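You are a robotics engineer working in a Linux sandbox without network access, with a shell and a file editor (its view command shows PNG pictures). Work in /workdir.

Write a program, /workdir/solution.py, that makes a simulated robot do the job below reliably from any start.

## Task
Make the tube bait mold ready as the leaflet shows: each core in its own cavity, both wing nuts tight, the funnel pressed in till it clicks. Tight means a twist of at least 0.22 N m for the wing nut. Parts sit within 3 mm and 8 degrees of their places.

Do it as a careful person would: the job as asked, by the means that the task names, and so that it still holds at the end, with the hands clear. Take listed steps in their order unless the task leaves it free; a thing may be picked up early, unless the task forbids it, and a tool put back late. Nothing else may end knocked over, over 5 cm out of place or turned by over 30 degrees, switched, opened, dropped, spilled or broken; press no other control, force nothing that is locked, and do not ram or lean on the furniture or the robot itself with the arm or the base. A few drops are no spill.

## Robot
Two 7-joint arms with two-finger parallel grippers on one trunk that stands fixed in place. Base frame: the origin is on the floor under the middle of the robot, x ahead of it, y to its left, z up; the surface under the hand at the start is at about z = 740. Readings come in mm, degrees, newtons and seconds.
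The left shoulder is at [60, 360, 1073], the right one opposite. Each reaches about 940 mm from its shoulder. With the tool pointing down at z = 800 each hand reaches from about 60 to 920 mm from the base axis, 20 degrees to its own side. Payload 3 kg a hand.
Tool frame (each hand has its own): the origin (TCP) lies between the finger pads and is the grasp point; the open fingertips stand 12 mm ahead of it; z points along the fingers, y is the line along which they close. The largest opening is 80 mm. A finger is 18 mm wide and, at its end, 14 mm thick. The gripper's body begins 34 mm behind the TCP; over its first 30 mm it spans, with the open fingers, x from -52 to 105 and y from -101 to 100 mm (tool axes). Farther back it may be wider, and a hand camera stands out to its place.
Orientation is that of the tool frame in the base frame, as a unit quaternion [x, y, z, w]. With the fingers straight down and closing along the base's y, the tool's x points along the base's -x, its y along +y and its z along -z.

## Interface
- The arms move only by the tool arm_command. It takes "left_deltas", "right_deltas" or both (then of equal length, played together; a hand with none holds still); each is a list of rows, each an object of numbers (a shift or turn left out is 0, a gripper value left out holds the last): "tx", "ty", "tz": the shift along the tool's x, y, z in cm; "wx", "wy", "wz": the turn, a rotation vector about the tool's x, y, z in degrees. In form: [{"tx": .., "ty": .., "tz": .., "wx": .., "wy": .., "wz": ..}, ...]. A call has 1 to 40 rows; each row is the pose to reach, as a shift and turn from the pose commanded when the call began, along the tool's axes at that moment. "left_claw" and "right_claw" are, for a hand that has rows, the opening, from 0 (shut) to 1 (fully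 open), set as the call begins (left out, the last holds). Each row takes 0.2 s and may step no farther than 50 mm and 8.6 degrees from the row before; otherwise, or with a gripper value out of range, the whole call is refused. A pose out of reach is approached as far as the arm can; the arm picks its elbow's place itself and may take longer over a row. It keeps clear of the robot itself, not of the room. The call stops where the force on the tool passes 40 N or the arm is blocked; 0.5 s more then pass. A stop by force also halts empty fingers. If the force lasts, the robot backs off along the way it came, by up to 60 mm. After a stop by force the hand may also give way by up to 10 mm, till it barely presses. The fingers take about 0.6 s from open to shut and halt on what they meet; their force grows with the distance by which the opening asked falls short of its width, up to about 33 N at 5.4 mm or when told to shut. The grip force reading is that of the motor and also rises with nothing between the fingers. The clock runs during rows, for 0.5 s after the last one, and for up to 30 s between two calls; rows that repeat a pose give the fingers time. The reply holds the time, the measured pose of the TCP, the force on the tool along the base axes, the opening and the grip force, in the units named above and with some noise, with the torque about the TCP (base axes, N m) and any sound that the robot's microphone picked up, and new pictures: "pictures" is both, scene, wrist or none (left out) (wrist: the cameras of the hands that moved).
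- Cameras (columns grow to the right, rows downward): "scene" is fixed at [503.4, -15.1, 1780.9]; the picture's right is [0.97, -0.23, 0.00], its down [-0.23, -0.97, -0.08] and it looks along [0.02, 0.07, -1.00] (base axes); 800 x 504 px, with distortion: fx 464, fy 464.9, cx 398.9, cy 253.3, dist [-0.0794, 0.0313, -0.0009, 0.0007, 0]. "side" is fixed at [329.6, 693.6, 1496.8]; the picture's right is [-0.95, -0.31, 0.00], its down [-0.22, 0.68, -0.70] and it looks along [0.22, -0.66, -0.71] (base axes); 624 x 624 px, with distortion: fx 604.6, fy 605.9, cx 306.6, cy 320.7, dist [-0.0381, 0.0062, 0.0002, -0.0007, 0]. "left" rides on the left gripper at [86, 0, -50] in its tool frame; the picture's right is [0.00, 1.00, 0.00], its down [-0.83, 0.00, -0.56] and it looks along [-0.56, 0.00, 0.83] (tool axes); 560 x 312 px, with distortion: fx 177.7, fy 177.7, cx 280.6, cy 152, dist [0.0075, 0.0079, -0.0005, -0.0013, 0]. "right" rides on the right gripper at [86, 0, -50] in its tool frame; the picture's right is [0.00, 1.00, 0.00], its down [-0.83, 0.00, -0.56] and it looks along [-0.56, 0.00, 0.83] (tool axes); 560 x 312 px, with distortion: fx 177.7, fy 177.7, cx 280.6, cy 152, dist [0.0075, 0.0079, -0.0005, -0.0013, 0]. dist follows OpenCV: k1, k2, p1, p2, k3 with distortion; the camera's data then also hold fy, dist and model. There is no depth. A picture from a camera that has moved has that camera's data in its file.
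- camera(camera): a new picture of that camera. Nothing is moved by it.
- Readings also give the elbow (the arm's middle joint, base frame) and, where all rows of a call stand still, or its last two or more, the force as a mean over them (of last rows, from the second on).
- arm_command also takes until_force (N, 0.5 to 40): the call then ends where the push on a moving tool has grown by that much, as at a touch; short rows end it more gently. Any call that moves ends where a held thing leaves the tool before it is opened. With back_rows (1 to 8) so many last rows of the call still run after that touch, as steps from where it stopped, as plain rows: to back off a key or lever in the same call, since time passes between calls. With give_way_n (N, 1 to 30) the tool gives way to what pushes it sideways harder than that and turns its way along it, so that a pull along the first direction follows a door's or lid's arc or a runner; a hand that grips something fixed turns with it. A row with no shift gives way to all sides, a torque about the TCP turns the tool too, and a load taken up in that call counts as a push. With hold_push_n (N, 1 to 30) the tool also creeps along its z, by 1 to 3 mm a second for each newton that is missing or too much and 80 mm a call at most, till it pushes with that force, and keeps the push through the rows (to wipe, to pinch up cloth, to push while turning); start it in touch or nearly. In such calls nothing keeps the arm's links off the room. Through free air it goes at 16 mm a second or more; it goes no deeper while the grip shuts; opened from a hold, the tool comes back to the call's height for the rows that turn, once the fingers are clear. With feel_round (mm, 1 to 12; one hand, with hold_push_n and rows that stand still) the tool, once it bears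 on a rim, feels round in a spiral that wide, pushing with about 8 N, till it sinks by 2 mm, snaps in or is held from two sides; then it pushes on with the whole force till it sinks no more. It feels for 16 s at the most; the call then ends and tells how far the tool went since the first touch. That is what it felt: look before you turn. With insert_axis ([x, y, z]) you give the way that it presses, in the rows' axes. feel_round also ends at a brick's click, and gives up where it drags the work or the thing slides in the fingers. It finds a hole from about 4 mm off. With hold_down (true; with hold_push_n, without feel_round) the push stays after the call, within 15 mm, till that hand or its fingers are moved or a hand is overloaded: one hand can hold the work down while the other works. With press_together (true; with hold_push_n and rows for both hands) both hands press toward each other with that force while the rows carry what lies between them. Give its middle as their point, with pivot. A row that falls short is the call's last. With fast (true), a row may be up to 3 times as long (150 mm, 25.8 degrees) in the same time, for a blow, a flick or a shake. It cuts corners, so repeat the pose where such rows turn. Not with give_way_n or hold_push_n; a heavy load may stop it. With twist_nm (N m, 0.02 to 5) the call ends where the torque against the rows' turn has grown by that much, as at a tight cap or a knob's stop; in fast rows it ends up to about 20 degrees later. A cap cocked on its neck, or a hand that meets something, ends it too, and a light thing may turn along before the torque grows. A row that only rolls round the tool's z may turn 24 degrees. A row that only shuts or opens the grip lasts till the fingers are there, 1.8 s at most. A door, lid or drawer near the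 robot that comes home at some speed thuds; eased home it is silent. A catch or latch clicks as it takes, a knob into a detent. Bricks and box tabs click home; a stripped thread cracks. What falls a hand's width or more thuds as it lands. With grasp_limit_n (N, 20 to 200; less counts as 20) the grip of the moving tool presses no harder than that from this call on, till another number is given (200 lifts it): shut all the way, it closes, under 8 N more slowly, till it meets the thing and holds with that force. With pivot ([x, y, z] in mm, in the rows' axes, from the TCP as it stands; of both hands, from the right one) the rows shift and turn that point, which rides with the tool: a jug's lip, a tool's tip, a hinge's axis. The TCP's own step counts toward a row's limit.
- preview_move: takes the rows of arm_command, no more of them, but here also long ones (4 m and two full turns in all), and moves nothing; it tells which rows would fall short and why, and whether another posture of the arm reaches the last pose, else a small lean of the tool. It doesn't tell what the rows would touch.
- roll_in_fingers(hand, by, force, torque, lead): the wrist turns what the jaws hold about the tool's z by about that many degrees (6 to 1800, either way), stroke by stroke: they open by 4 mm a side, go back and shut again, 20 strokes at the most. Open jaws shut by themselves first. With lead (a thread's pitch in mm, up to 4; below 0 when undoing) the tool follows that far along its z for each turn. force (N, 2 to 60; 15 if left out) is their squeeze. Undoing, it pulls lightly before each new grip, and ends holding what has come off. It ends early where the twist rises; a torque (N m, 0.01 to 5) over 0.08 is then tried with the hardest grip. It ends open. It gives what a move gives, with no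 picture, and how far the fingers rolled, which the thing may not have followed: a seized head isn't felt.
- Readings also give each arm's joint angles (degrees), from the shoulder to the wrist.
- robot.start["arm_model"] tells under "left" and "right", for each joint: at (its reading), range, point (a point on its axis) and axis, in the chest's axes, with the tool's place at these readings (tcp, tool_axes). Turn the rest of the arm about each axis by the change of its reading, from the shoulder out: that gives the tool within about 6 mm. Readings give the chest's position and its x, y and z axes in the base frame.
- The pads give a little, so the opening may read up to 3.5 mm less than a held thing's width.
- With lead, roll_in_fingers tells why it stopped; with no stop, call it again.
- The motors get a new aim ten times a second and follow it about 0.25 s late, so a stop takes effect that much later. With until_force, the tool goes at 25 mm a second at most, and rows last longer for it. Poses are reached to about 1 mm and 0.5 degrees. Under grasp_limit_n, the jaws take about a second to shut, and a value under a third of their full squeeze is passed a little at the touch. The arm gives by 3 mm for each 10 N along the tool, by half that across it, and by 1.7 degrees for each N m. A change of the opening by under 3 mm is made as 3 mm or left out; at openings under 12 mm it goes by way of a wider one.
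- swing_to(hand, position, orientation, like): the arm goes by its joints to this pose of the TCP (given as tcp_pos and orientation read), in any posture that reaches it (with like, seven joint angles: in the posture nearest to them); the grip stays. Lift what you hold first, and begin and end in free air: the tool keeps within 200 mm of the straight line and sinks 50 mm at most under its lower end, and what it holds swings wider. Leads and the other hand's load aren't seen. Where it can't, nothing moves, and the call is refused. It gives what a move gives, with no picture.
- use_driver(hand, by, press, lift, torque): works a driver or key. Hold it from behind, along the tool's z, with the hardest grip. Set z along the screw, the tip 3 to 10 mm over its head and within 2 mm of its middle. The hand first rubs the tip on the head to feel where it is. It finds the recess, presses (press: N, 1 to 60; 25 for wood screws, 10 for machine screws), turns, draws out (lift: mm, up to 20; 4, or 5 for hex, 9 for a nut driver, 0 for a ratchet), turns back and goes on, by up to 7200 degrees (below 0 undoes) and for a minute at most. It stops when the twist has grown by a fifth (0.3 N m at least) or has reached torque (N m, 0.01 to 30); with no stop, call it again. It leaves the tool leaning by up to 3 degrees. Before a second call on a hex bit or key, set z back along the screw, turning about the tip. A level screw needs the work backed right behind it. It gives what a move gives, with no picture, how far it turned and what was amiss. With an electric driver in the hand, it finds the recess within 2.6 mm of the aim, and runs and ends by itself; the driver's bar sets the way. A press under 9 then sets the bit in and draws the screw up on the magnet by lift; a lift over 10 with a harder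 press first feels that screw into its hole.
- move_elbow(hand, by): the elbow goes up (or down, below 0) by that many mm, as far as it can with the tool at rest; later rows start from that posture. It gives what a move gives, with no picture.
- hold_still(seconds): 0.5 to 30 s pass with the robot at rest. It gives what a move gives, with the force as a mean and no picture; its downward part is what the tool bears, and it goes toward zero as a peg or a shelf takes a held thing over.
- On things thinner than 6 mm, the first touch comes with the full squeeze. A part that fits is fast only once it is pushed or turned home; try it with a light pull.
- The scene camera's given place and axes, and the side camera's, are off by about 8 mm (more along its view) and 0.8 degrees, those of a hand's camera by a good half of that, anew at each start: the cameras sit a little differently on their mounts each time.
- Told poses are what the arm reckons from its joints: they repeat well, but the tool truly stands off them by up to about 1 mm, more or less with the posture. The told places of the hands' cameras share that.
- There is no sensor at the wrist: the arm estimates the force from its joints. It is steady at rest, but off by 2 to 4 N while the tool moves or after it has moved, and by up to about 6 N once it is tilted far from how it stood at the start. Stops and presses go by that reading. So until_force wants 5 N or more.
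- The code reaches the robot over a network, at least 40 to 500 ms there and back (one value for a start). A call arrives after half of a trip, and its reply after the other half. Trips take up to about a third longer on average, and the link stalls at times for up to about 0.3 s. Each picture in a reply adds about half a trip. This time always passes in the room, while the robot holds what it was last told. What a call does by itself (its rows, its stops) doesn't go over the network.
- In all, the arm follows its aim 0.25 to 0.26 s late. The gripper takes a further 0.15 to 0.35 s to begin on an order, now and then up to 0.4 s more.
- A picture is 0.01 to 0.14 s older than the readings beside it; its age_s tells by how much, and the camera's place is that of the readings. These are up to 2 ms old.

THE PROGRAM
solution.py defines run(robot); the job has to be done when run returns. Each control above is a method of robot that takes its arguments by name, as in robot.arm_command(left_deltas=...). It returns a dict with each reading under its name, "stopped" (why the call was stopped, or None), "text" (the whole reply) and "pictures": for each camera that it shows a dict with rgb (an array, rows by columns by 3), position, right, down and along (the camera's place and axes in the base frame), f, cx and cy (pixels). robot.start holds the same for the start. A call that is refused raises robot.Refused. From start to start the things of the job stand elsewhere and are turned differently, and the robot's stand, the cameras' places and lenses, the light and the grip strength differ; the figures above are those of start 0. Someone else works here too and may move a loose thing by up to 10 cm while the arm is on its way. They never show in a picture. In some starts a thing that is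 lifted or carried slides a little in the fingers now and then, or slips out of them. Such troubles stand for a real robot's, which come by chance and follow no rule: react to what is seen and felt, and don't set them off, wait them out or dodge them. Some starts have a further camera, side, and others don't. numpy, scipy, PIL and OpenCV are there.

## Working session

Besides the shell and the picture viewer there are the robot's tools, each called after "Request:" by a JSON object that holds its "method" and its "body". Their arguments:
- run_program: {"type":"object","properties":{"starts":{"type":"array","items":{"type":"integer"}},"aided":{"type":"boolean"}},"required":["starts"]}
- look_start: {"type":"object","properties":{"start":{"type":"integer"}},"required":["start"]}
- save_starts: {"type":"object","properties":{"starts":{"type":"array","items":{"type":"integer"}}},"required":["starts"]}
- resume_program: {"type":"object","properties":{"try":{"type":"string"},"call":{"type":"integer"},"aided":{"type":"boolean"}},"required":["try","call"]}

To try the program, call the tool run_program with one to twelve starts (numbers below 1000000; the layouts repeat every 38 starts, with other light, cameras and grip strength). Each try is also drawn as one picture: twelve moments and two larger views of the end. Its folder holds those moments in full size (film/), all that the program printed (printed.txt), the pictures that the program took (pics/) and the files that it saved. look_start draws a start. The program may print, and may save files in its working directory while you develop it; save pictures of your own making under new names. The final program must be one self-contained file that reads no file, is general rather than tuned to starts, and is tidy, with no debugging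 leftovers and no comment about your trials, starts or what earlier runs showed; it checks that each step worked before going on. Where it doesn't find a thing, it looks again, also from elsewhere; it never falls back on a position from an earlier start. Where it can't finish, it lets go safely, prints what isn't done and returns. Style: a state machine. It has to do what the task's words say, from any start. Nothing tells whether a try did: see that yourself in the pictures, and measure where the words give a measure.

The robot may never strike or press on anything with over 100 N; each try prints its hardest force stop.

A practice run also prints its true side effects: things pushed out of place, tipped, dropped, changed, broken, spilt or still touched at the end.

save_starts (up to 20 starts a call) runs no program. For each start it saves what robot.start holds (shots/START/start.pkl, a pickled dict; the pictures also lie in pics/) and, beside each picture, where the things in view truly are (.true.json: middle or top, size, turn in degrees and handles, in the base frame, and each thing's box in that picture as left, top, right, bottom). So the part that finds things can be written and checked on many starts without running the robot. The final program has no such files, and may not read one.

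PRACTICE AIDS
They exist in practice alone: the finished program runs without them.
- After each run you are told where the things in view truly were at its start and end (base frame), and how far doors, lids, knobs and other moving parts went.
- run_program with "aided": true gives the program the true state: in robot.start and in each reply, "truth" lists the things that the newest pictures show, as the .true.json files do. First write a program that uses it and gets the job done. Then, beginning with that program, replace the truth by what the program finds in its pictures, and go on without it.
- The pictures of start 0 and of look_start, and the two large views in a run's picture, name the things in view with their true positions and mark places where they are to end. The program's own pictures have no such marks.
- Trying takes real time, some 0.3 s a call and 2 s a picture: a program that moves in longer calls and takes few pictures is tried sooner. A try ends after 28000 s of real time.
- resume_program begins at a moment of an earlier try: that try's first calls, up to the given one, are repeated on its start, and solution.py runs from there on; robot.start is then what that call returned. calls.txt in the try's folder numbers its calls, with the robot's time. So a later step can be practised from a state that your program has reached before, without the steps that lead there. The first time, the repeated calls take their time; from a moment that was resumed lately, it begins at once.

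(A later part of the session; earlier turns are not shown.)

```bash
cd /workdir; cat src/70_plans*
```

```text
# ---------------------------------------------------------------- plans

BACK_OFF = 35.0
LET_FALL = 5.0
MOVE_COST = 1.5


@dataclass
class Plan:
    """One move of a thing: by which arm and grasp, from which tool pose, to which pose of the thing."""
    arm: Arm
    grasp: Grasp
    pick: np.ndarray
    cost: float
    goal: np.ndarray = None
    seats: bool = False


def awkwardness(room, arm, poses, grasps, limit=400):
    """How awkward each tool pose is with its grasp; infinite where it cannot be taken."""
    lean, slant = np.linalg.norm(lean_of(poses), axis=1), np.abs(poses[:, 2, 1])
    possible = (lean < 53) & (slant < 0.34) & (arm.chain.stretch(poses) < FULL_STRETCH)
    cost = np.where(possible, (lean / 45) ** 2 + 2 * slant, np.inf)
    widths = np.array([grasp.width for grasp in grasps])
    for width in np.unique(widths):
        same = np.flatnonzero((widths == width) & np.isfinite(cost))
        for rows in (same[first:first + 500] for first in range(0, len(same), 500)):
            clear = (room.depth(poses[rows], width, width + GAPE) < 0) & (room.hand_gap(poses[rows], width + GAPE) > 0)
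            cost[rows] += np.where(clear, 0.5 * (room.depth(poses[rows], width, width + GAPE + 12) > 0), np.inf)
    cost += [grasp.cost for grasp in grasps]
    rows = np.flatnonzero(np.isfinite(cost))
    rows = np.random.default_rng(0).permutation(rows)
    rows = rows[np.argsort(cost[rows] // 1.0, kind='stable')]
    cost[rows[limit:]] = np.inf
    rows = rows[:limit]
    for width in np.unique(widths[rows]):
        same = rows[widths[rows] == width]
        cost[same] += room.strain(arm, poses[same], width + GAPE)
        same = same[np.isfinite(cost[same])]
        cost[same] += 0.3 * room.strain(arm, raised(poses[same], BACK_OFF + 10), width + GAPE)
    return cost


def easiest(room, arm, places, grasps):
    """For each grasp: the cost of the easiest of the places, and that place."""
    poses = places[:, None] @ np.array([grasp.tool for grasp in grasps])
    cost = awkwardness(room, arm, poses.reshape(-1, 4, 4), grasps * len(places)).reshape(len(places), -1)
    return cost.min(0), places[cost.argmin(0)]


def lies_flat(kind, where):
    """A lying nut rocks on its hub, so that a wing tip may be as low as the table."""
    return kind is NUT and abs(where[2, 2]) < 0.5


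def levelled(kind, where):
    """A lying nut is grasped as if its wings lay level."""
    if not lies_flat(kind, where):
        return where
    return where @ pose(axes=turn(-np.degrees(np.arctan(where[2, 0] / where[2, 1])) * Z))


def set_down_poses(kind, goals, tools):
    """The goals tipped a little toward an upright hand, no farther than the thing falls back by itself."""
    lean = lean_of(goals @ tools)
    ease = np.clip(np.linalg.norm(lean, axis=-1, keepdims=True) - 30, 0, kind.settles)
    tipped = pose(goals[..., :3, 3], turn(-unit(lean) * ease) @ goals[..., :3, :3])
    tipped[..., 2, 3] += (carry(goals, kind.shape.corners)[..., 2].min(-1)
                          - carry(tipped, kind.shape.corners)[..., 2].min(-1))
    return tipped


class Planner:
    """Finds the next move that brings a thing to its seat, by way of the table where one move will not do."""

    def __init__(self, kind, arms, room, area, seat, rng):
        self.kind, self.arms, self.room, self.area, self.rng = kind, arms, room, area, rng
        self.seats = seat @ (spins(24) if kind is NUT else kind.twins)

    def plan(self, where, favourite=None, jitter=0.0, fewest=0, patient=True):
        """The cheapest next move. It keeps to the favourite arm if it can; jitter varies the choice of grasp.

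        fewest moves have to come before the seating one; if patient, one more is made where that is easier.
        """
        def bias(arm):
            return self.rng.uniform(0, jitter) + 1.2 * (favourite not in (None, arm))

        where, found = levelled(self.kind, where), []
        for moves in range(fewest, 4):
            if not found or patient and moves == found[0][0] + 1 and found[0][1].cost > MOVE_COST * moves:
                found += [(moves, plan) for plan in self.search(where, moves, bias)[:1]]
        if found:
            return min((plan for _, plan in found), key=lambda plan: plan.cost)
        return self.shift(where, self.picks(where[None], self.kind.loose_grasps(where), bias))

    def shift(self, where, picks):
        """The easiest way to put it in a roomy place, lying as it did."""
        foot = carry(where, self.kind.shape.corners)[:, 2].min()
        shifts = self.stopovers(picks, [pose(np.append(-self.kind.centre(where)[:2], -foot)) @ where])
        return next(filter(self.passable, sorted(shifts, key=lambda plan: plan.cost)), None)

    def search(self, where, moves, bias=lambda arm: 0):
        """The best first moves after which the thing is seated in so many more, costed with those."""
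        kind = self.kind
        picks = self.picks(where @ kind.twins, [grasp for grasp in kind.grasps if moves or grasp.seats], bias)
        if not moves:
            plans = sorted(self.seatings(picks), key=lambda plan: plan.cost)
            return list(itertools.islice(filter(self.passable, plans[:12]), 1))
        attitudes = [kind.resting(rest, 0, 0, LET_FALL * (moves > 1), 0) for rest in kind.rests if rest.moves == moves - 1]
        plans = sorted(self.stopovers(picks, attitudes), key=lambda plan: plan.cost)[:(12, 16, 4)[moves - 1]]
        whole = (replace(plan, cost=plan.cost + MOVE_COST + after.cost)
                 for plan in filter(self.passable, plans) for after in self.search(plan.goal, moves - 1)[:1])
        return sorted(itertools.islice(whole, 4 - moves), key=lambda plan: plan.cost)

    def passable(self, plan):
        """Whether the arm finds its way to the thing, and on with it."""
        put = raised(plan.goal @ plan.grasp.tool, BACK_OFF / 2)
        held = Thing(self.kind, inverse(plan.grasp.tool))
        return (self.room.route(plan.arm, plan.pick, put, plan.grasp.width, held)
                and self.room.route(plan.arm, plan.arm.park, raised(plan.pick, BACK_OFF), plan.grasp.width + GAPE))

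    def picks(self, places, grasps, bias):
        found = []
        for arm in self.arms if grasps else ():
            found += [Plan(arm, grasp, place @ grasp.tool, cost + bias(arm))
                      for grasp, cost, place in zip(grasps, *easiest(self.room, arm, places, grasps)) if np.isfinite(cost)]
        return found

    def seatings(self, picks):
        for arm in self.arms:
            own = [pick for pick in picks if pick.arm is arm]
            if own:
                costs, goals = easiest(self.room, arm, self.seats, [pick.grasp for pick in own])
                yield from (replace(pick, goal=goal, seats=True, cost=pick.cost + cost)
                            for pick, cost, goal in zip(own, costs, goals) if np.isfinite(cost))

    def free_places(self, origin):
        """Roomy places on the table, near the seat, the arms and where the thing comes from."""
        places = grid(*[np.arange(0, size, 5) for size in CHART_SIZE]) * CELL + CHART_CORNER
        bare = cv2.distanceTransform((self.room.tops <= TABLE).astype(np.uint8), cv2.DIST_L2, 5) * CELL
        inland = cv2.distanceTransform(self.area, cv2.DIST_L2, 5) * CELL
        gap = np.minimum(look_up(bare, places), self.room.leaflet_gap(np.insert(places, 2, TABLE + 60, 1)) - 20)
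        gap = np.minimum(gap, look_up(inland, places) * 1.5 - 40) - self.kind.radius
        reach = np.max([np.linalg.norm(places - arm.chain.shoulder[:2], axis=1) for arm in self.arms], 0)
        merit = np.minimum(gap, 100) - 0.12 * np.linalg.norm(places - origin[:2], axis=1)
        merit -= 0.3 * np.clip(reach - 720, 0, None) + 0.1 * np.linalg.norm(places - self.seats[0, :2, 3], axis=1)
        merit = np.where(gap > 12, merit + self.rng.uniform(0, 8, len(merit)), -np.inf)
        for _ in range(5):
            place = places[merit.argmax()]
            if np.isfinite(merit.max()):
                yield place
            merit[np.linalg.norm(places - place, axis=1) < 90] = -np.inf

    def stopovers(self, picks, attitudes):
        """For each roomy place, arm and attitude of the thing: the easiest ways to put it there."""
        if not picks:
            return
        for rank, place in enumerate(self.free_places(picks[0].pick[:3, 3])):
            for arm, attitude in itertools.product(self.arms, attitudes):
                own = [pick for pick in picks if pick.arm is arm]
                if not own:
                    continue
                goals = np.repeat(pose(np.append(place, TABLE)) @ spins(12) @ attitude, len(own), 0)
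                plans = own * 12
                tools = np.array([plan.grasp.tool for plan in plans])
                eased = set_down_poses(self.kind, goals, tools)
                costs = awkwardness(self.room, arm, eased @ tools, [plan.grasp for plan in plans], 200)
                costs += [plan.cost for plan in plans]
                costs += 0.25 * rank + angle_between(eased[:, :3, 2], goals[:, :3, 2]) / 20
                by_yaw = costs.reshape(12, -1)
                for row in sorted((third + by_yaw[third:third + 4].min(1).argmin() for third in (0, 4, 8))):
                    best = row * len(own) + by_yaw[row].argmin()
                    if np.isfinite(costs[best]):
                        yield replace(plans[best], goal=goals[best], cost=costs[best])
```

```bash
cd /workdir; cat src/20_parts*
```

```text
# ---------------------------------------------------------------- the things of the job

PLATE = 28.0
LID_TOP = PLATE + 16
POCKETS = [(u, -30.9) for u in (-42, -14, 14, 42)]
DOWELS = [(-68, 30), (68, 30)]
STUDS = [(-68, -6), (68, -6)]
SPRUE = (0, 34)


def lid_parts(foot):
    knob = lathe([(8, 16), (11, 30), (11, 41), (9.5, 44.5), (6.5, 46)]) + foot * Z
    top = foot + 16
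    rims = [circle(*hole, top, 5.3) for hole in DOWELS] + [circle(*hole, top, 4.4) for hole in STUDS]
    rims += [circle(*SPRUE, top, 5)] + [square(*pocket, top, 17.6) for pocket in POCKETS]
    return knob, rims


def lid_shape():
    knob, rims = lid_parts(0)
    return Shape([(box((-80, 80), (-45, 45), (0, 16)), ''), (knob, 'knob')], rims, 2.5)


def mold_shape(closed):
    top = LID_TOP if closed else PLATE
    solids = [(box((-80, 80), (-45, 45), (12, top)), ''), (box((-94, 94), (-57, 57), (0, 12)), '')]
    solids += [(lathe([(3.8, top), (3.8, 55.2)], *stud), '') for stud in STUDS]
    for side in (1, -1):
        solids += [(box((94 * side, 116 * side), (-12, 12), (0, 3)), ''), (lathe([(4.5, 3), (4.5, 5.5)], 106 * side), '')]
    if closed:
        knob, rims = lid_parts(PLATE)
        return Shape(solids + [(knob, 'knob')], rims, 2.5)
    rims = [circle(*hole, PLATE, 5.1) for hole in DOWELS] + [square(*pocket, PLATE, 16.6) for pocket in POCKETS]
    return Shape(solids, rims + [box((-45, 45), (31.4, 36.6), (PLATE,))[[0, 1, 3, 2]]], 2.5)


def core_shape(paint, length, radius):
    rod = lathe([(radius, 7.7), (radius, length - 10), (1, length - 8)])[:, [0, 2, 1]] + 8 * Z
    return Shape([(box((-7.7, 7.7), (-7.7, 7.7), (0, 22.7)), paint), (rod, '')])


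def nut_shape():
    outline = (7.5, 0.5), (20, 12), (19.2, 20), (16.8, 22), (11, 21.8), (5.5, 11.3)
    wing = np.array([(x, y, z) for x, z in outline for y in (-2.1, 2.1)])
    return Shape([(lathe([(7.9, 0), (7.9, 12)]), 'brass'), (wing, 'brass'), (wing * (-1, 1, 1), 'brass')], step=1)


PIN_SHAPE = Shape([(lathe([(3.8, 0), (4.6, 0.7), (4.9, 2), (4.9, 23.7), (4.6, 25), (3.8, 25.7)]), 'odd')],
                  [circle(0, 0, 25.7, 4.1)])
FUNNEL_SHAPE = Shape([(lathe([(3.2, 0), (3.5, 10)]), 'copper'), (lathe([(8, 10), (12.6, 25), (12.9, 34)]), 'copper')])
RACK_SHAPE = Shape([(box((-75, 75), (-22, 22), (0, 16)), 'wood')], step=4)
LEAFLET_SHAPE = Shape([(np.array([(x, y + back, z) for x in (-210, 210) for y, z in ((0, 0), (134, 265))
                                  for back in (0, 1)]), 'paper')], step=8)
PADS_SHAPE = Shape([(box((-8.5, 8.8), (side * 40, side * 49.1), (-5.2, 9.9)), '') for side in (1, -1)], step=1)

GAPE = 14.0
ON_PAD = (0, 5.5), (0, 8), (2.5, 7), (-2.5, 7), (4, 8), (-4, 8), (5.5, 9.5), (-5.5, 9.5)


@dataclass(frozen=True)
class Rest:
    """A way to lie on a level surface.

    tip is the turn from upright, period the yaw after which it looks the same, moves how often it
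    has to be turned over before it can be seated, and roll how far it may rock about its own axis.
    """
    tip: tuple
    period: float
    moves: int = 0
    roll: float = 0


@dataclass(frozen=True)
class Grip:
    """A line along which the fingers may close on a thing, and up to what lean that serves to seat it."""
    heading: float
    height: float
    width: float
    seats_up_to: float = -1
    cost: float = 0


@dataclass(eq=False)
class Grasp:
    """The tool's pose in the thing's frame."""
    tool: np.ndarray
    width: float
    cost: float
    seats: bool = False
    loose: bool = False


@dataclass(eq=False)
class Kind:
    """A sort of thing. Its frame has z up as it sits in the mold, and its foot at the origin.

    middle is the height of a point in its body, symmetry the number of turns about z that leave it
    the same, settles the tilt from which it falls back to rest, and plain the quality of a match
    from which on it is taken to be there.
    """
    name: str
    shape: Shape
    paint: str
    middle: float
    rests: list
    grips: list = ()
    symmetry: int = 1
    settles: float = 0
    plain: float = 0.42

    def resting(self, rest, x, y, z, yaw):
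        """Its pose with the middle over (x, y) on a surface at height z."""
        tipped = pose(axes=turn(rest.tip)) @ pose(-self.middle * Z)
        return flat_pose(x, y, z - carry(tipped, self.shape.corners)[:, 2].min(), yaw) @ tipped

    def centre(self, where):
        return spot(where, self.middle * Z)

    @cached_property
    def radius(self):
        return np.linalg.norm(self.shape.corners - self.middle * Z, axis=1).max()

    @cached_property
    def blob(self):
        """The paint by which it stands out, and the middle of what has that paint."""
        corners = np.vstack([corners for corners, paint in self.shape.solids if paint])
        return max(paint for _, paint in self.shape.solids), (corners.min(0) + corners.max(0)) / 2

    @cached_property
    def attitudes(self):
        """Turns that cover, some 20 degrees apart, all the ways in which it may lie or lean."""
        tilts = range(0, {LID: 41, PIN: 101}.get(self, 181), 20)
        tips = [tilt * spin[:3, 0] for tilt in tilts for spin in spins(max(1, round(18 * math.sin(math.radians(tilt)))))]
        return [turn(tip) @ turn(yaw * Z) for tip in tips for yaw in np.arange(0, 360 / self.symmetry, 20)]

    @cached_property
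    def skin(self):
        return box_faces(self.shape.corners.min(0), self.shape.corners.max(0), 12)

    @cached_property
    def twins(self):
        turns = spins(self.symmetry)
        return np.vstack([turns, pose(2 * self.middle * Z, turn(180 * X)) @ turns]) if self is PIN else turns

    @cached_property
    def grasps(self):
        """Every grasp by one of its grips."""
        found = []
        for grip, side in itertools.product(self.grips, (1,) if self.symmetry % 2 == 0 else (1, -1)):
            closing = side * turn(grip.heading * Z)[:, 0]
            for tool, lean, cost in self.pinches(grip.height * Z, closing, -Z, grip.width, range(-175, 181, 5)):
                seats = abs(lean) <= grip.seats_up_to and (not cost or abs(lean) > 30)
                found.append(Grasp(tool, grip.width, grip.cost + cost, seats))
        return found

    def loose_grasps(self, where):
        """Grasps from all round. They only serve to shift the thing, as it may turn in the closing fingers."""
        found, down, offsets = [], -where[2, :3], self.shape.points - self.middle * Z
        level = unit(np.cross(down, Z if abs(down[2]) < 0.7 else Y))
        for closing, aside, rise in itertools.product(turn(np.outer(range(0, 360, 15), down)) @ level, (0, 3, -3, 8, -8), (0, 2.5, 4)):
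            across = np.cross(closing, down)
            band = offsets[np.abs(offsets @ across - aside) < 14] @ closing
            if np.max(offsets @ across * np.sign(aside)) >= 1.5 * abs(aside) and np.ptp(band) < 50:
                point = self.middle * Z + across * aside - down * rise + closing * (band.max() + band.min()) / 2
                width = round(np.ptp(band))
                found += [Grasp(tool, width, cost + width / 20 + abs(aside) / 8 + rise / 2, loose=True)
                          for tool, _, cost in self.pinches(point, closing, down, width, range(-48, 49, 12))]
        return found

    def pinches(self, point, closing, down, width, leans):
        """Tool poses that pinch it at a point and meet it nowhere else, each with its lean and a cost."""
        for lean, (x, z) in itertools.product(leans, ON_PAD):
            pointing = turn(lean * closing) @ down
            axes = np.column_stack([np.cross(closing, pointing), closing, pointing])
            tool = pose(point - axes @ (x, 0, z), axes)
            px, py, pz = carry(inverse(tool), self.shape.points).T
            if not np.any((np.abs(px) < 10.5) & (np.abs(py) > width / 2 + 1) & (pz < 13.3) | (pz < -31)):
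                yield tool, lean, ((z - ON_PAD[0][1]) / 4) ** 2


UPRIGHT = (0, 0, 0)
CORE_RESTS = [Rest(UPRIGHT, 360), Rest((0, 90, 0), 360, 1), Rest((0, -90, 0), 360, 1), Rest((90, 0, 0), 360, 1),
              Rest((0, 180, 0), 360, 2)]
CORES = [Kind(f'{paint} core', core_shape(paint, length, radius), paint, 11.5, CORE_RESTS,
              [Grip(90, 19.7, 16, 25), Grip(0, 14, 16)], 1, 10, 0.56)
         for paint, length, radius in (('red', 40, 2), ('yellow', 45, 2.4), ('green', 50, 2.8), ('blue', 55, 3))]
PIN = Kind('dowel pin', PIN_SHAPE, 'odd', 12.85, [Rest(UPRIGHT, 0), Rest((90, 0, 0), 180, 1)],
           [Grip(0, 21, 10, 35)], 24, 5, 0.4)
LID = Kind('upper half', lid_shape(), 'grey', 8, [Rest(UPRIGHT, 360)],
           [Grip(0, 31, 22, 15), Grip(90, 31, 22, 15, 0.7), Grip(45, 31, 22, 15, 1), Grip(135, 31, 22, 15, 1)], plain=0.52)
NUT = Kind('wing nut', nut_shape(), 'brass', 10,
           [Rest(UPRIGHT, 180), Rest((90, 0, 0), 360, 1, 12), Rest((120, 0, 0), 360, 2), Rest((180, 0, 0), 180, 2)],
           [Grip(90, 8.5, 15, 0), Grip(0, 14.3, 39)], 2, 10, 0.35)
FUNNEL = Kind('funnel', FUNNEL_SHAPE, 'copper', 21,
              [Rest((73, 0, 0), 360), Rest(UPRIGHT, 0, -1), Rest((180, 0, 0), 0, 1)],
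              [Grip(0, 27, 25.5, 40)], 24, 20, 0.5)
MOLD = Kind('lower half', mold_shape(False), 'grey', 14, [Rest(UPRIGHT, 360)])
CLOSED_MOLD = Kind('closed mold', mold_shape(True), 'grey', 14, [Rest(UPRIGHT, 360)])
RACK = Kind('rack', RACK_SHAPE, 'wood', 8, [Rest(UPRIGHT, 180)])
LEAFLET = Kind('leaflet', LEAFLET_SHAPE, 'paper', 0, [Rest(UPRIGHT, 360)])

# Each paint is a stretch of tints, log(red / green) and log(blue / green) less the table's, and a width.
PAINTS = {
    'table': ((0, -0.05), (0.01, 0.11), 0.07),
    'grey': ((0.11, 0.28), (0.23, 0.1), 0.09),
    'red': ((0.7, 0.1), (1.5, -0.08), 0.2),
    'yellow': ((0.22, -0.75), (0.36, -2.2), 0.17),
    'green': ((-0.2, -0.12), (-0.9, -0.9), 0.13),
    'blue': ((-0.1, 0.52), (-0.35, 1.0), 0.18),
    'brass': ((0.22, -0.22), (0.45, -0.85), 0.17),
    'wood': ((0.32, 0), (0.47, -0.33), 0.09),
    'knob': ((0.38, 0.08), (0.6, -0.25), 0.1),
    'copper': ((0.58, -0.15), (0.9, -0.5), 0.2),
}
```

```bash
cd /workdir; sed -n 1,330p src/80_job.py
```

```text
# ---------------------------------------------------------------- the job

THREAD = 7.0
TIGHT = 0.45
SETBACKS = 12


class Setback(Exception):
    """A step did not turn out as it should."""


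def require(condition, otherwise):
    if not condition:
        raise Setback(otherwise)


@dataclass(eq=False)
class Task:
    """A thing to be put in. seat is in the mold's frame; from rim above it on, the thing is in its hole."""
    name: str
    kind: Kind
    seat: np.ndarray
    rim: float
    sitting: Thing = None
    fastened: bool = False
    moves: int = 0
    setbacks: int = 0

    @property
    def done(self):
        return self.sitting is not None and (self.fastened or self.kind not in (NUT, FUNNEL))

    @cached_property
    def showing(self):
        """Its kind, cut down to what sticks out of the mold."""
        return self.kind if self.kind in (LID, NUT) else replace(self.kind, shape=self.kind.shape.above(self.rim))

    def sighted(self, mold, views):
        """The thing as the views show it in its seat, or None if they do not."""
        kind, seat = self.showing, mold @ self.seat
        guesses = seat[None]
        if kind is NUT:
            guesses = np.vstack([raised(seat, -depth) @ spins(24)[:12] for depth in (0, THREAD / 2, THREAD)])
        guess = max(guesses, key=lambda where: judge(kind, where, views).score)
        seen = judge(kind, refine(kind.shape, guess, views, (1, 1, 1.5, 2, 2, 5), pose(kind.centre(guess))), views)
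        off, tilt = np.linalg.norm(seen.centre - kind.centre(guess)), angle_between(seen.pose[:3, 2], Z)
        if self.kind is PIN and shows_through(seen, MOLD.shape, mold, views) > 0.45:
            return None
        return seen if seen.quality > kind.plain and off < 2.5 and tilt < (1.5 if kind is LID else 8) else None


def leaflet_steps():
    tasks = [Task(kind.name, kind, pose((*pocket, PLATE - 8)), 8) for kind, pocket in zip(CORES, POCKETS)]
    orders = 'first', 'second'
    tasks += [Task(f'{order} dowel pin', PIN, pose((*hole, PLATE - 11)), 11) for order, hole in zip(orders, DOWELS)]
    tasks += [Task(LID.name, LID, pose(PLATE * Z), 28)]
    tasks += [Task(f'{order} wing nut', NUT, pose((*stud, LID_TOP + THREAD)), 5) for order, stud in zip(orders, STUDS)]
    return tasks + [Task(FUNNEL.name, FUNNEL, pose((*SPRUE, LID_TOP - 9)), 9)]


class State(Enum):
    EXPLORE = auto()
    SURVEY = auto()
    CALIBRATE = auto()
    FIND = auto()
    CHOOSE = auto()
    INSPECT = auto()
    PICK = auto()
    CARRY = auto()
    SET_DOWN = auto()
    SEAT = auto()
    CHECK = auto()
    TIGHTEN = auto()
    PRESS = auto()
    REVIEW = auto()
    RECOVER = auto()
    LEAVE = auto()
    END = auto()


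class Job:
    """The state machine. Each state is the method of its name, which returns the next state or raises Setback."""

    def __init__(self, robot):
        self.robot, self.rng = robot, np.random.default_rng(0)
        self.arms = [Arm(robot, 'left'), Arm(robot, 'right')]
        self.tasks = leaflet_steps()
        self.task = self.tasks[0]
        self.area = self.leaflet = self.mold = self.rack = None
        self.views, self.loose, self.doubted = [], [], []
        self.thing = self.plan = self.held = self.lost_at = None
        self.reviewed = False

    def run(self):
        state = State.EXPLORE
        while state is not State.END:
            try:
                state = getattr(self, state.name.lower())()
            except (Setback, self.robot.Refused) as setback:
                print(f'{self.task.name}: {setback}')
                self.task.setbacks += 1
                state = State.RECOVER if self.task.setbacks < SETBACKS + 4 else State.END
        undone = [task.name for task in self.tasks if not task.done]
        print(f'Not done: {", ".join(undone)}.' if undone else 'The mold is ready.')

    # ------------------------------------------------------------ what is known

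    @property
    def unrest(self):
        """How much to vary the ways of looking and grasping: the more, the more has gone wrong."""
        return min(self.task.setbacks, 3)

    def sticking_out(self):
        """The things that sit in the mold and are not part of its shape."""
        return [task.sitting for task in self.tasks
                if task.sitting and (self.mold.kind is MOLD or task.kind in (NUT, FUNNEL))]

    def things(self, *without):
        things = [self.leaflet, self.mold, self.rack] + self.loose + self.sticking_out()
        return [thing for thing in things if thing and thing not in without]

    def room(self, without=None):
        lid_astray = self.task.kind is LID and self.lost_at is not None
        return Room(self.things(without), TABLE + 105 * lid_astray)

    def floor(self, without=None):
        """A chart of the flat tops on which a thing may lie."""
        slabs = [thing for thing in self.things(without) if thing.kind in (LID, RACK)]
        return heights(self.mold.solids[:2] + [thing.solids[0] for thing in slabs])

    def within(self, reach):
        """The chart's cells on the table that lie so near to a shoulder."""
        places = chart_places()
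        return self.area * (np.min([np.linalg.norm(places - arm.chain.shoulder[:2], axis=2) for arm in self.arms], 0) < reach)

    def planner(self):
        seat = self.mold.pose @ self.task.seat
        return Planner(self.task.kind, self.arms, self.room(self.thing), self.area, seat, self.rng)

    def replan(self, favourite=None):
        jitter, unchecked = 0.7 * self.unrest, self.task.kind is LID and not self.reviewed
        self.plan = self.planner().plan(self.thing.pose, favourite, jitter, int(unchecked), not self.task.moves)

    def doubt(self, condition, otherwise):
        """As require; a match at this place then counts for less in later searches."""
        if not condition:
            self.doubted.append(self.thing)
        require(condition, otherwise)

    def sight_mold(self, views, before=()):
        """The mold's pose as the arm in use sees it in these views, past the solids before it."""
        hidden = list(before) + [solid for thing in self.sticking_out() for solid in thing.solids]
        return refine(self.mold.kind.shape, self.arm.mold, [view.without(hidden) for view in views],
                      (0.7, 0.7, 0.5, 0.1, 0.1, 0.2), reaches=(3, 2, 2))

    def holding(self):
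        if self.held is None:
            return False
        grasp = self.plan.grasp
        return self.arm.opening > 3 if grasp.loose else abs(self.arm.opening + 0.6 - grasp.width) < 2.5

    # ------------------------------------------------------------ getting about

    def use(self, arm):
        """Gets the other arm out of this one's way."""
        if arm is not self.arm:
            self.park()
            self.arm = arm

    def nearest_arm(self, thing):
        return min(self.arms, key=lambda arm: math.dist(arm.chain.shoulder, thing.centre))

    def park(self):
        self.travel(self.arm.park)
        if self.arm.swivel > 8:
            self.arm.swing_to_park()

    def travel(self, goal, opening=WIDE):
        arm = self.arm
        if arm.swivel > 80 and self.held is None and goal is not arm.park:
            self.park()
        if arm.swivel > 25:
            arm.raise_elbow()
        if self.held is None:
            route = self.room().route(arm, arm.pose, goal, opening)
        else:
            route = self.room(self.thing).route(arm, arm.pose, goal, arm.opening, Thing(self.thing.kind, self.held))
        require(route, 'there is no way for the arm')
        if self.held is None and abs(arm.opening - opening) > 3:
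            arm.grip(opening)
        arrived = arm.follow(route)
        require(self.held is None or self.holding(), 'it has slipped')
        require(arrived, 'the arm did not get there')

    def let_go(self, opening):
        """Opens the fingers and rises till they could open fully."""
        arm = self.arm
        arm.grip(min(opening, WIDE))
        self.held = None
        height = max(BACK_OFF, self.room().depth(arm.pose[None], 0, WIDE)[0] + 8)
        require(arm.slide(backed_off(arm.pose, height), 6), 'the hand did not come clear')

    def look_round(self, target, distance, count, pitch=0, yaw=None):
        """Views of a target from so many different sides."""
        arm, room, views = self.arm, self.room(), []
        poses, costs = room.viewpoints(arm, target, distance, pitch)
        yaws = arm.chain.yaw_of(poses)
        costs += self.rng.uniform(0, 0.3 * self.unrest, len(costs))
        for _ in range(count):
            turning = np.abs(yaws - arm.chain.yaw_of(arm.pose)) / 250 if yaw is None else np.abs(yaws - yaw) / 60
            order = np.argsort(costs + turning)[:8]
            best = next((k for k in order if np.isfinite(costs[k]) and room.route(arm, arm.pose, poses[k], WIDE)), None)
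            if best is not None:
                self.travel(poses[best])
                views.append(arm.look())
                costs += 4 * np.clip(1 - np.abs(wrap(yaws - yaws[best])) / 80, 0, None)
        return views

    def look_at_mold(self, count):
        views = self.look_round(spot(self.mold.pose, PLATE * Z), 145, count)
        require(views, 'the mold is out of reach')
        return views

    def look_again(self):
        """Views from just where the arm took its first ones, in which what has come since stands out."""
        arm, room, views = self.arm, self.room(), []
        for first in arm.first_views:
            if room.depth(first.tool[None], WIDE, WIDE) < -5 and room.route(arm, arm.pose, first.tool, WIDE):
                self.travel(first.tool)
                views.append(arm.look())
                views[-1].earlier = first
        return views

    # ------------------------------------------------------------ states: finding

    def explore(self):
        """Looks over the table from high up for its extent and for the leaflet, which the arms have to avoid."""
        views = []
        self.use(self.arms[1])
        for arm in self.arms:
            self.use(arm)
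            ahead, own = 60 * (self.task.setbacks % 3), []
            for inward, yaw in (0, -30), (210, -10), (420, 0):
                self.travel(pose(arm.park[:3, 3] + (ahead + 40, -inward * arm.outward, 0), tool_axes(yaw * arm.outward)))
                own.append(arm.look())
            arm.camera.learn_table(own)
            views += own
        mosaic = Mosaic(views, TABLE + 8)
        self.area = table_area(mosaic)
        require(self.area.any(), 'the table is not in sight')
        leaflet = find_leaflet(mosaic, self.area)
        require(leaflet.quality > CLEAR, 'the leaflet is not in sight')
        self.leaflet = leaflet
        return State.SURVEY

    def survey(self):
        """Takes pictures of all the table within reach, each time from somewhat other places.

        A pin is hard to tell from the mold, so every other search for one repeats the first pictures.
        """
        places = chart_places()[self.within(900) > 0]
        targets = grid(*[spaced(low + 100, high - 100, 250) for low, high in zip(places.min(0), places.max(0))], (TABLE,))
        targets[:, :2] += self.rng.uniform(-20, 20, (len(targets), 2)) * self.unrest
        targets = targets[self.room().leaflet_gap(targets) > 0]
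        middle, self.views = np.clip(np.median(targets[:, 1]), -100, 100), []
        repeat = self.task.kind is PIN and self.task.setbacks % 2
        for arm in sorted(self.arms, key=lambda arm: arm is not self.arm):
            self.use(arm)
            own = [target for target in targets if (target[1] > middle) == (arm.outward > 0)]
            views = self.look_again() if repeat else [view for target in own for view in self.look_round(target, 280, 1, 18, 0)]
            if arm.mold is None:
                require(views, 'the table is out of reach')
                arm.camera.learn_mount(views)
            self.views += views
        if any(arm.mold is None for arm in self.arms):
            return State.CALIBRATE
        if not repeat:
            self.use(self.nearest_arm(self.mold))
            self.views += self.look_at_mold(3)
        return State.FIND

    def calibrate(self):
        """Finds the mold, and with it how each hand's camera really sits."""
        mosaic = Mosaic(self.views, TABLE + 8)
        self.area = table_area(mosaic)
        mold = find_slab(MOLD, mosaic, self.area, [self.leaflet])
        require(mold.quality > FAINT, 'the mold is not in sight')
        self.mold = mold
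        for arm in sorted(self.arms, key=lambda arm: arm is not self.arm):
            self.use(arm)
            close = self.look_at_mold(4)
            where = locate_resting(self.mold, TABLE, close).pose
            where[2, 3] = TABLE
            views = close + [view for view in self.views if view.camera is arm.camera]
            where = refine(MOLD.shape, where, views, (5, 5, 0.02, 0.2, 0.2, 2), None, (6, 4, 3, 2, 2), [arm.camera])
            require(judge(MOLD, where, close).quality > CLEAR, 'the mold is not where it seemed to be')
            arm.mold = self.mold.pose = where
            self.views += close
        self.leaflet.pose = refine(LEAFLET.shape, self.leaflet.pose, self.views, (8, 8, 1, 0.1, 0.1, 2))
        return State.FIND

    def find(self):
        """Finds the loose things in the survey's pictures."""
        fixed = [self.leaflet, self.mold]
        close = best_views([view for view in self.views if view.camera is self.arm.camera], self.mold.centre, 3)
        for task in self.tasks:
            if task.moves and not task.sitting:
                self.note_seated(task, task.sighted(self.sight_mold(close), close))
        wanted = [task.kind for task in self.tasks if not task.sitting]
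        mosaic = Mosaic(self.views, TABLE + 8)
        rack = find_slab(RACK, mosaic, self.area, fixed)
        self.rack = rack if rack.quality > CLEAR else self.rack
        lids = [find_lid(mosaic, self.area, fixed + [self.rack] * bool(self.rack))] if LID in wanted else []
        self.loose = [lid for lid in lids if lid.quality > FAINT]
        floor = self.floor()
        area = cv2.erode(self.within(960), disc(8)) * (heights([carry(self.leaflet.pose, LEAFLET_STAND)]) <= TABLE)
        del mosaic
        mosaic = Mosaic(self.views, floor + 9)
        for kind in filter(wanted.count, CORES + [FUNNEL, NUT, PIN]):
            known = self.things(self.mold, self.rack) if kind in CORES else self.things()
            matches = list(find_parts(kind, wanted.count(kind) + (14 if kind is PIN else 3), mosaic, area, floor, known))
            for match in sorted(matches, key=self.likelihood, reverse=True):
                same = [other for other in self.loose if other.kind is kind]
                if (match.quality > FAINT and len(same) < wanted.count(kind)
                        and all(math.dist(other.centre, match.centre) > 12 for other in same)):
                    self.loose.append(match)
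        if self.task.sitting or any(thing.kind is self.task.kind for thing in self.loose):
```

```bash
cd /workdir; sed -n 330,600p src/80_job.py
```

```text
        if self.task.sitting or any(thing.kind is self.task.kind for thing in self.loose):
            self.lost_at = None
        early = [thing for thing in self.loose if thing.kind in CORES + [PIN]]
        for arm in self.arms:
            arm.first_views = arm.first_views or [view.wiped(early) for view in self.views if view.camera is arm.camera]
        return State.CHOOSE

    def likelihood(self, match):
        """A match counts for less where one has proved false, and far from where the thing was lost."""
        doubts = sum(other.kind is match.kind and math.dist(other.centre, match.centre) < 12 for other in self.doubted)
        away = 0 if self.lost_at is None else min(math.dist(match.centre, self.lost_at), 300)
        return match.quality - 0.15 * doubts - away / 2000

    def choose(self):
        """Takes up the first step of the leaflet that is not done, and plans its next move."""
        task = next((task for task in self.tasks if not task.done), None)
        if task is None:
            return State.LEAVE if self.reviewed else State.REVIEW
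        self.task = task
        if task.sitting:
            return State.TIGHTEN if task.kind is NUT else State.PRESS
        seat = spot(self.mold.pose, task.seat[:3, 3])
        things = [thing for thing in self.loose if thing.kind is task.kind]
        require(things, 'it is not in sight')
        if self.thing not in things:
            self.thing = min(things, key=lambda thing: math.dist(thing.centre, seat) - 1000 * min(thing.quality, SURE))
        if task.kind is LID and not self.reviewed and self.thing.centre[2] < TABLE + 12:
            return State.REVIEW
        self.replan()
        return State.INSPECT

    def inspect(self):
        """Looks at the thing from close by with the arm that is to take it, and plans with what that shows."""
        thing = self.thing
        self.use(self.plan.arm if self.plan else self.nearest_arm(thing))
        views = self.look_round(thing.centre, 125 + thing.kind.radius / 2, 2 + (self.task.setbacks > 1))
        self.doubt(views, 'there is no place to look at it from')
        views = [view.besides(self.things(thing)) for view in views] if thing.kind is PIN else views
        seen = locate_again(thing, self.floor(thing), views)
        self.doubt(seen.quality > CLEAR, 'it is not where it was seen')
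        thing.pose = seen.pose
        self.replan(self.arm)
        self.doubt(self.plan, 'there is no way to take it')
        return State.PICK if self.plan.arm is self.arm else State.INSPECT

    # ------------------------------------------------------------ states: handling

    def pick(self):
        """Makes sure from just above that the thing is still there, and takes it."""
        arm, thing, grasp = self.arm, self.thing, self.plan.grasp
        self.task.moves += 1
        require(self.task.moves < 7 + 3 * self.task.setbacks, 'it has been moved often and is no nearer to its seat')
        self.travel(backed_off(self.plan.pick, BACK_OFF), grasp.width + GAPE)
        views = [arm.look()]
        seen = refine(thing.kind.shape, thing.pose, views, (1, 1, 0.3, 0.3, 0.3, 1.5), pose(thing.centre))
        self.doubt(judge(thing.kind, seen, views).quality > FAINT, 'it is no longer where it was')
        pick = seen @ inverse(thing.pose) @ self.plan.pick
        arm.lower(backed_off(pick, np.append(np.arange(BACK_OFF - 3, 7, -2.5), np.linspace(6, 0, 5))), 8)
        require(arm.pose[2, 3] - pick[2, 3] < 2.5, 'the fingers met something on their way down')
        if lies_flat(thing.kind, seen):
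            arm.lower(backed_off(arm.pose, -np.arange(0.7, 6, 0.7)), 5)
        arm.grip(0)
        self.held = inverse(arm.pose) @ pick @ inverse(grasp.tool)
        self.held[1, 3] = inverse(grasp.tool)[1, 3]
        self.doubt(self.holding(), 'the fingers did not get hold of it as planned')
        return State.CARRY

    def carry(self):
        """Brings the thing over its seat, or over the place where it is to be put down."""
        plan, grasp = self.plan, inverse(self.held)
        if plan.seats:
            self.travel(raised(self.arm.mold @ inverse(self.mold.pose) @ plan.goal @ grasp, self.task.rim + 9))
        else:
            self.travel(raised(set_down_poses(self.thing.kind, plan.goal, grasp) @ grasp, 16))
        return State.SEAT if plan.seats else State.SET_DOWN

    def set_down(self):
        """Lowers the thing onto the table, to take it again in a better way."""
        self.arm.lower(raised(self.arm.pose, -np.arange(1.25, 21 + LET_FALL, 1.25)), 6)
        self.thing.pose = self.plan.goal
        self.let_go(self.arm.opening + GAPE)
        return State.CHOOSE if self.task.setbacks < SETBACKS else State.LEAVE

    def seat(self):
        """Lines the held thing up with its hole by sight, lowers it, and feels it in if it bears on the rim."""
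        arm, task = self.arm, self.task
        for each in self.arms:
            each.clicked = False
        for spiral in (3,) if task.kind is LID else (3, 5):
            view = arm.look()
            require(self.holding(), 'it has slipped')
            held = locate_held(task.kind, view.tool @ self.held, view)
            self.held = inverse(view.tool) @ held.pose
            goal = self.sight_mold([view], held.solids) @ inverse(self.mold.pose) @ self.plan.goal @ inverse(self.held)
            arm.slide(raised(goal, task.rim + 7), 3)
            arm.lower(raised(goal, np.arange(task.rim + 6, -4, -1.25)), 8)
            if arm.pose[2, 3] - goal[2, 3] > 1.5 and self.holding():
                arm.feel_in(spiral, 14)
            require(self.holding(), 'it has slipped')
            if arm.pose[2, 3] - goal[2, 3] < min(task.rim - 2, 4):
                self.let_go(arm.opening + GAPE)
                return State.CHECK
            arm.slide(raised(arm.pose, goal[2, 3] + task.rim + 9 - arm.pose[2, 3]), 3)
        raise Setback('it does not go in')

    def sight_seated(self):
        """The thing in its seat, as seen from where the hand is or else from two sides."""
        seen = self.task.sighted(self.arm.mold, [self.arm.look()])
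        if not seen:
            views = self.look_round(spot(self.mold.pose, self.task.seat[:3, 3] + 15 * Z), 130, 2)
            seen = self.task.sighted(self.arm.mold, views)
        return seen

    def check(self):
        """Looks whether the thing sits in its place."""
        seen = self.sight_seated()
        require(seen, 'it does not sit in its place')
        self.loose.remove(self.thing)
        self.note_seated(self.task, seen)
        return State.CHOOSE

    def note_seated(self, task, seen):
        task.sitting = seen
        if seen and seen.kind is LID:
            self.mold.kind, self.reviewed = CLOSED_MOLD, False

    def tighten(self):
        """Runs the wing nut down by half turns, holding it by its hub, till it is tight."""
        task, opening = self.task, 50
        hub = task.seat[:3, 3] + (18 - THREAD) * Z
        room, place = self.room(task.sitting), spot(self.mold.pose, hub)
        self.use(min(self.arms, key=lambda arm: (arm is not self.arm) + room.strain(
            arm, pose(place, tool_axes(arm.chain.middle_yaw(place) + np.arange(-90, 91, 30))), opening).max()))
        arm = self.arm
        last = arm.chain.middle_yaw(place) - 85
        first = last + 15 + (heading(task.sitting.pose) - last - 15) % 180
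        self.travel(pose(place + BACK_OFF * Z, tool_axes(first)), opening)
        views = [arm.look()]
        mold = self.sight_mold(views)
        task.sitting = task.sighted(mold, views)
        require(task.sitting, 'it is not on its stud')
        place, first = spot(mold, hub), first + wrap(2 * (heading(task.sitting.pose) - first)) / 2
        arm.slide(pose(place + BACK_OFF * Z, tool_axes(first)), 3)
        arm.lower(raised(pose(place, tool_axes(first)), np.linspace(BACK_OFF, 0, 16)), 8)
        require(arm.pose[2, 3] - place[2] < 2.5, 'the fingers met something on their way down')
        for _ in range(20):
            arm.grip(0)
            require(13 < arm.opening < 20, 'the fingers did not get hold of its hub')
            if not arm.roll(last, 8, 1.6, twist_nm=0.4) and self.draw_tight(opening):
                self.let_go(opening)
                task.sitting = self.sight_seated()
                require(task.sitting, 'it is not on its stud')
                task.fastened = True
                return State.CHOOSE
            arm.grip(opening)
            yaw = arm.chain.yaw_of(arm.pose)
            if yaw < last + 20:
                arm.slide(pose(place + 5 * Z, arm.pose[:3, :3]), 7)
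                require(arm.roll(yaw + 180, 18), 'the fingers met something')
            arm.slide(pose(place, tool_axes(arm.chain.yaw_of(arm.pose))), 3)
        raise Setback('it does not get tight')

    def draw_tight(self, opening):
        """Turns the nut on in small steps; whether it then bears the full twist at rest."""
        arm = self.arm
        arm.grip(opening)
        slack = arm.twist()
        arm.grip(0)
        for _ in range(10):
            arm.roll(arm.chain.yaw_of(arm.pose) - 6, 6)
            if arm.twist() - slack > TIGHT:
                return True
        return False

    def press(self):
        """Presses the funnel down with the shut fingertips till it clicks."""
        arm, task = self.arm, self.task
        mouth = task.seat[:3, 3] + FUNNEL.shape.corners[:, 2].max() * Z
        yaw, pitch = grid(range(-180, 180, 15), (-20, -10, 0, 10, 20)).T
        poses = pose(spot(arm.mold, mouth), tool_axes(yaw, pitch)) @ pose(np.outer(9 * np.sign(pitch), X) - 12 * Z)
        grasps = [Grasp(pose(), 0, abs(lean) / 10) for lean in pitch]
        costs = awkwardness(self.room(task.sitting), arm, poses, grasps)
        costs += np.abs(arm.chain.yaw_of(poses) - arm.chain.yaw_of(arm.pose)) / 250
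        require(np.isfinite(costs.min()), 'its mouth is out of reach')
        touch = poses[costs.argmin()]
        self.travel(raised(touch, 12), 0)
        for force in (28, 33, 38):
            arm.slide(raised(touch, 4), 3)
            arm.lower(raised(touch, np.arange(3, -24, -0.8)), force)
            if any(arm.clicked for arm in self.arms):
                break
        self.let_go(0)
        require(any(arm.clicked for arm in self.arms), 'it does not click')
        task.fastened = True
        return State.CHOOSE

    def review(self):
        """Before the mold is closed, and at the end: looks whether all still sits in its place."""
        views = self.look_at_mold(2)
        mold = self.sight_mold(views)
        for task in [task for task in self.tasks if task.sitting in self.sticking_out()]:
            seen = task.sighted(mold, views) or task.sighted(mold, self.look_round(task.sitting.centre, 130, 2))
            task.sitting = seen
            if not seen or task.kind is NUT and seen.pose[2, 3] > (mold @ task.seat)[2, 3] - THREAD / 2:
                task.fastened = False
                raise Setback(f'the {task.name} is not in its place')
        self.reviewed = True
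        return State.CHOOSE

    # ------------------------------------------------------------ states: trouble and the end

    def recover(self):
        """Puts down what is still held and gets clear; then looks at everything anew, or gives up."""
        arm, self.reviewed = self.arm, False
        if self.held is not None and arm.opening > 3 and arm.pose[2, 3] > self.plan.pick[2, 3] + 8:
            plan = replace(self.plan, seats=False)
            self.plan = self.planner().shift(plan.pick @ inverse(plan.grasp.tool), [plan])
            if self.plan:
                self.plan.grasp = replace(plan.grasp, loose=True)
                return State.CARRY
            self.plan = plan
            arm.lower(raised(arm.pose, -np.arange(1.5, 120, 1.5)), 6)
        try:
            dropped = self.held is not None
            self.let_go(arm.opening + GAPE * (arm.read('grasp_force') > 5))
            if dropped:
                self.lost_at = arm.pose[:3, 3]
            self.park()
        except Setback:
            require(arm.slide(raised(arm.pose, max(TABLE + 140 - arm.pose[2, 3], 0)), 8), 'the hand is stuck')
            arm.swing_to_park()
        if self.task.setbacks >= SETBACKS:
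            return State.LEAVE
        return State.SURVEY if self.leaflet else State.EXPLORE

    def leave(self):
        """Takes the hands clear of the work."""
        self.park()
        return State.END


def run(robot):
    Job(robot).run()
```

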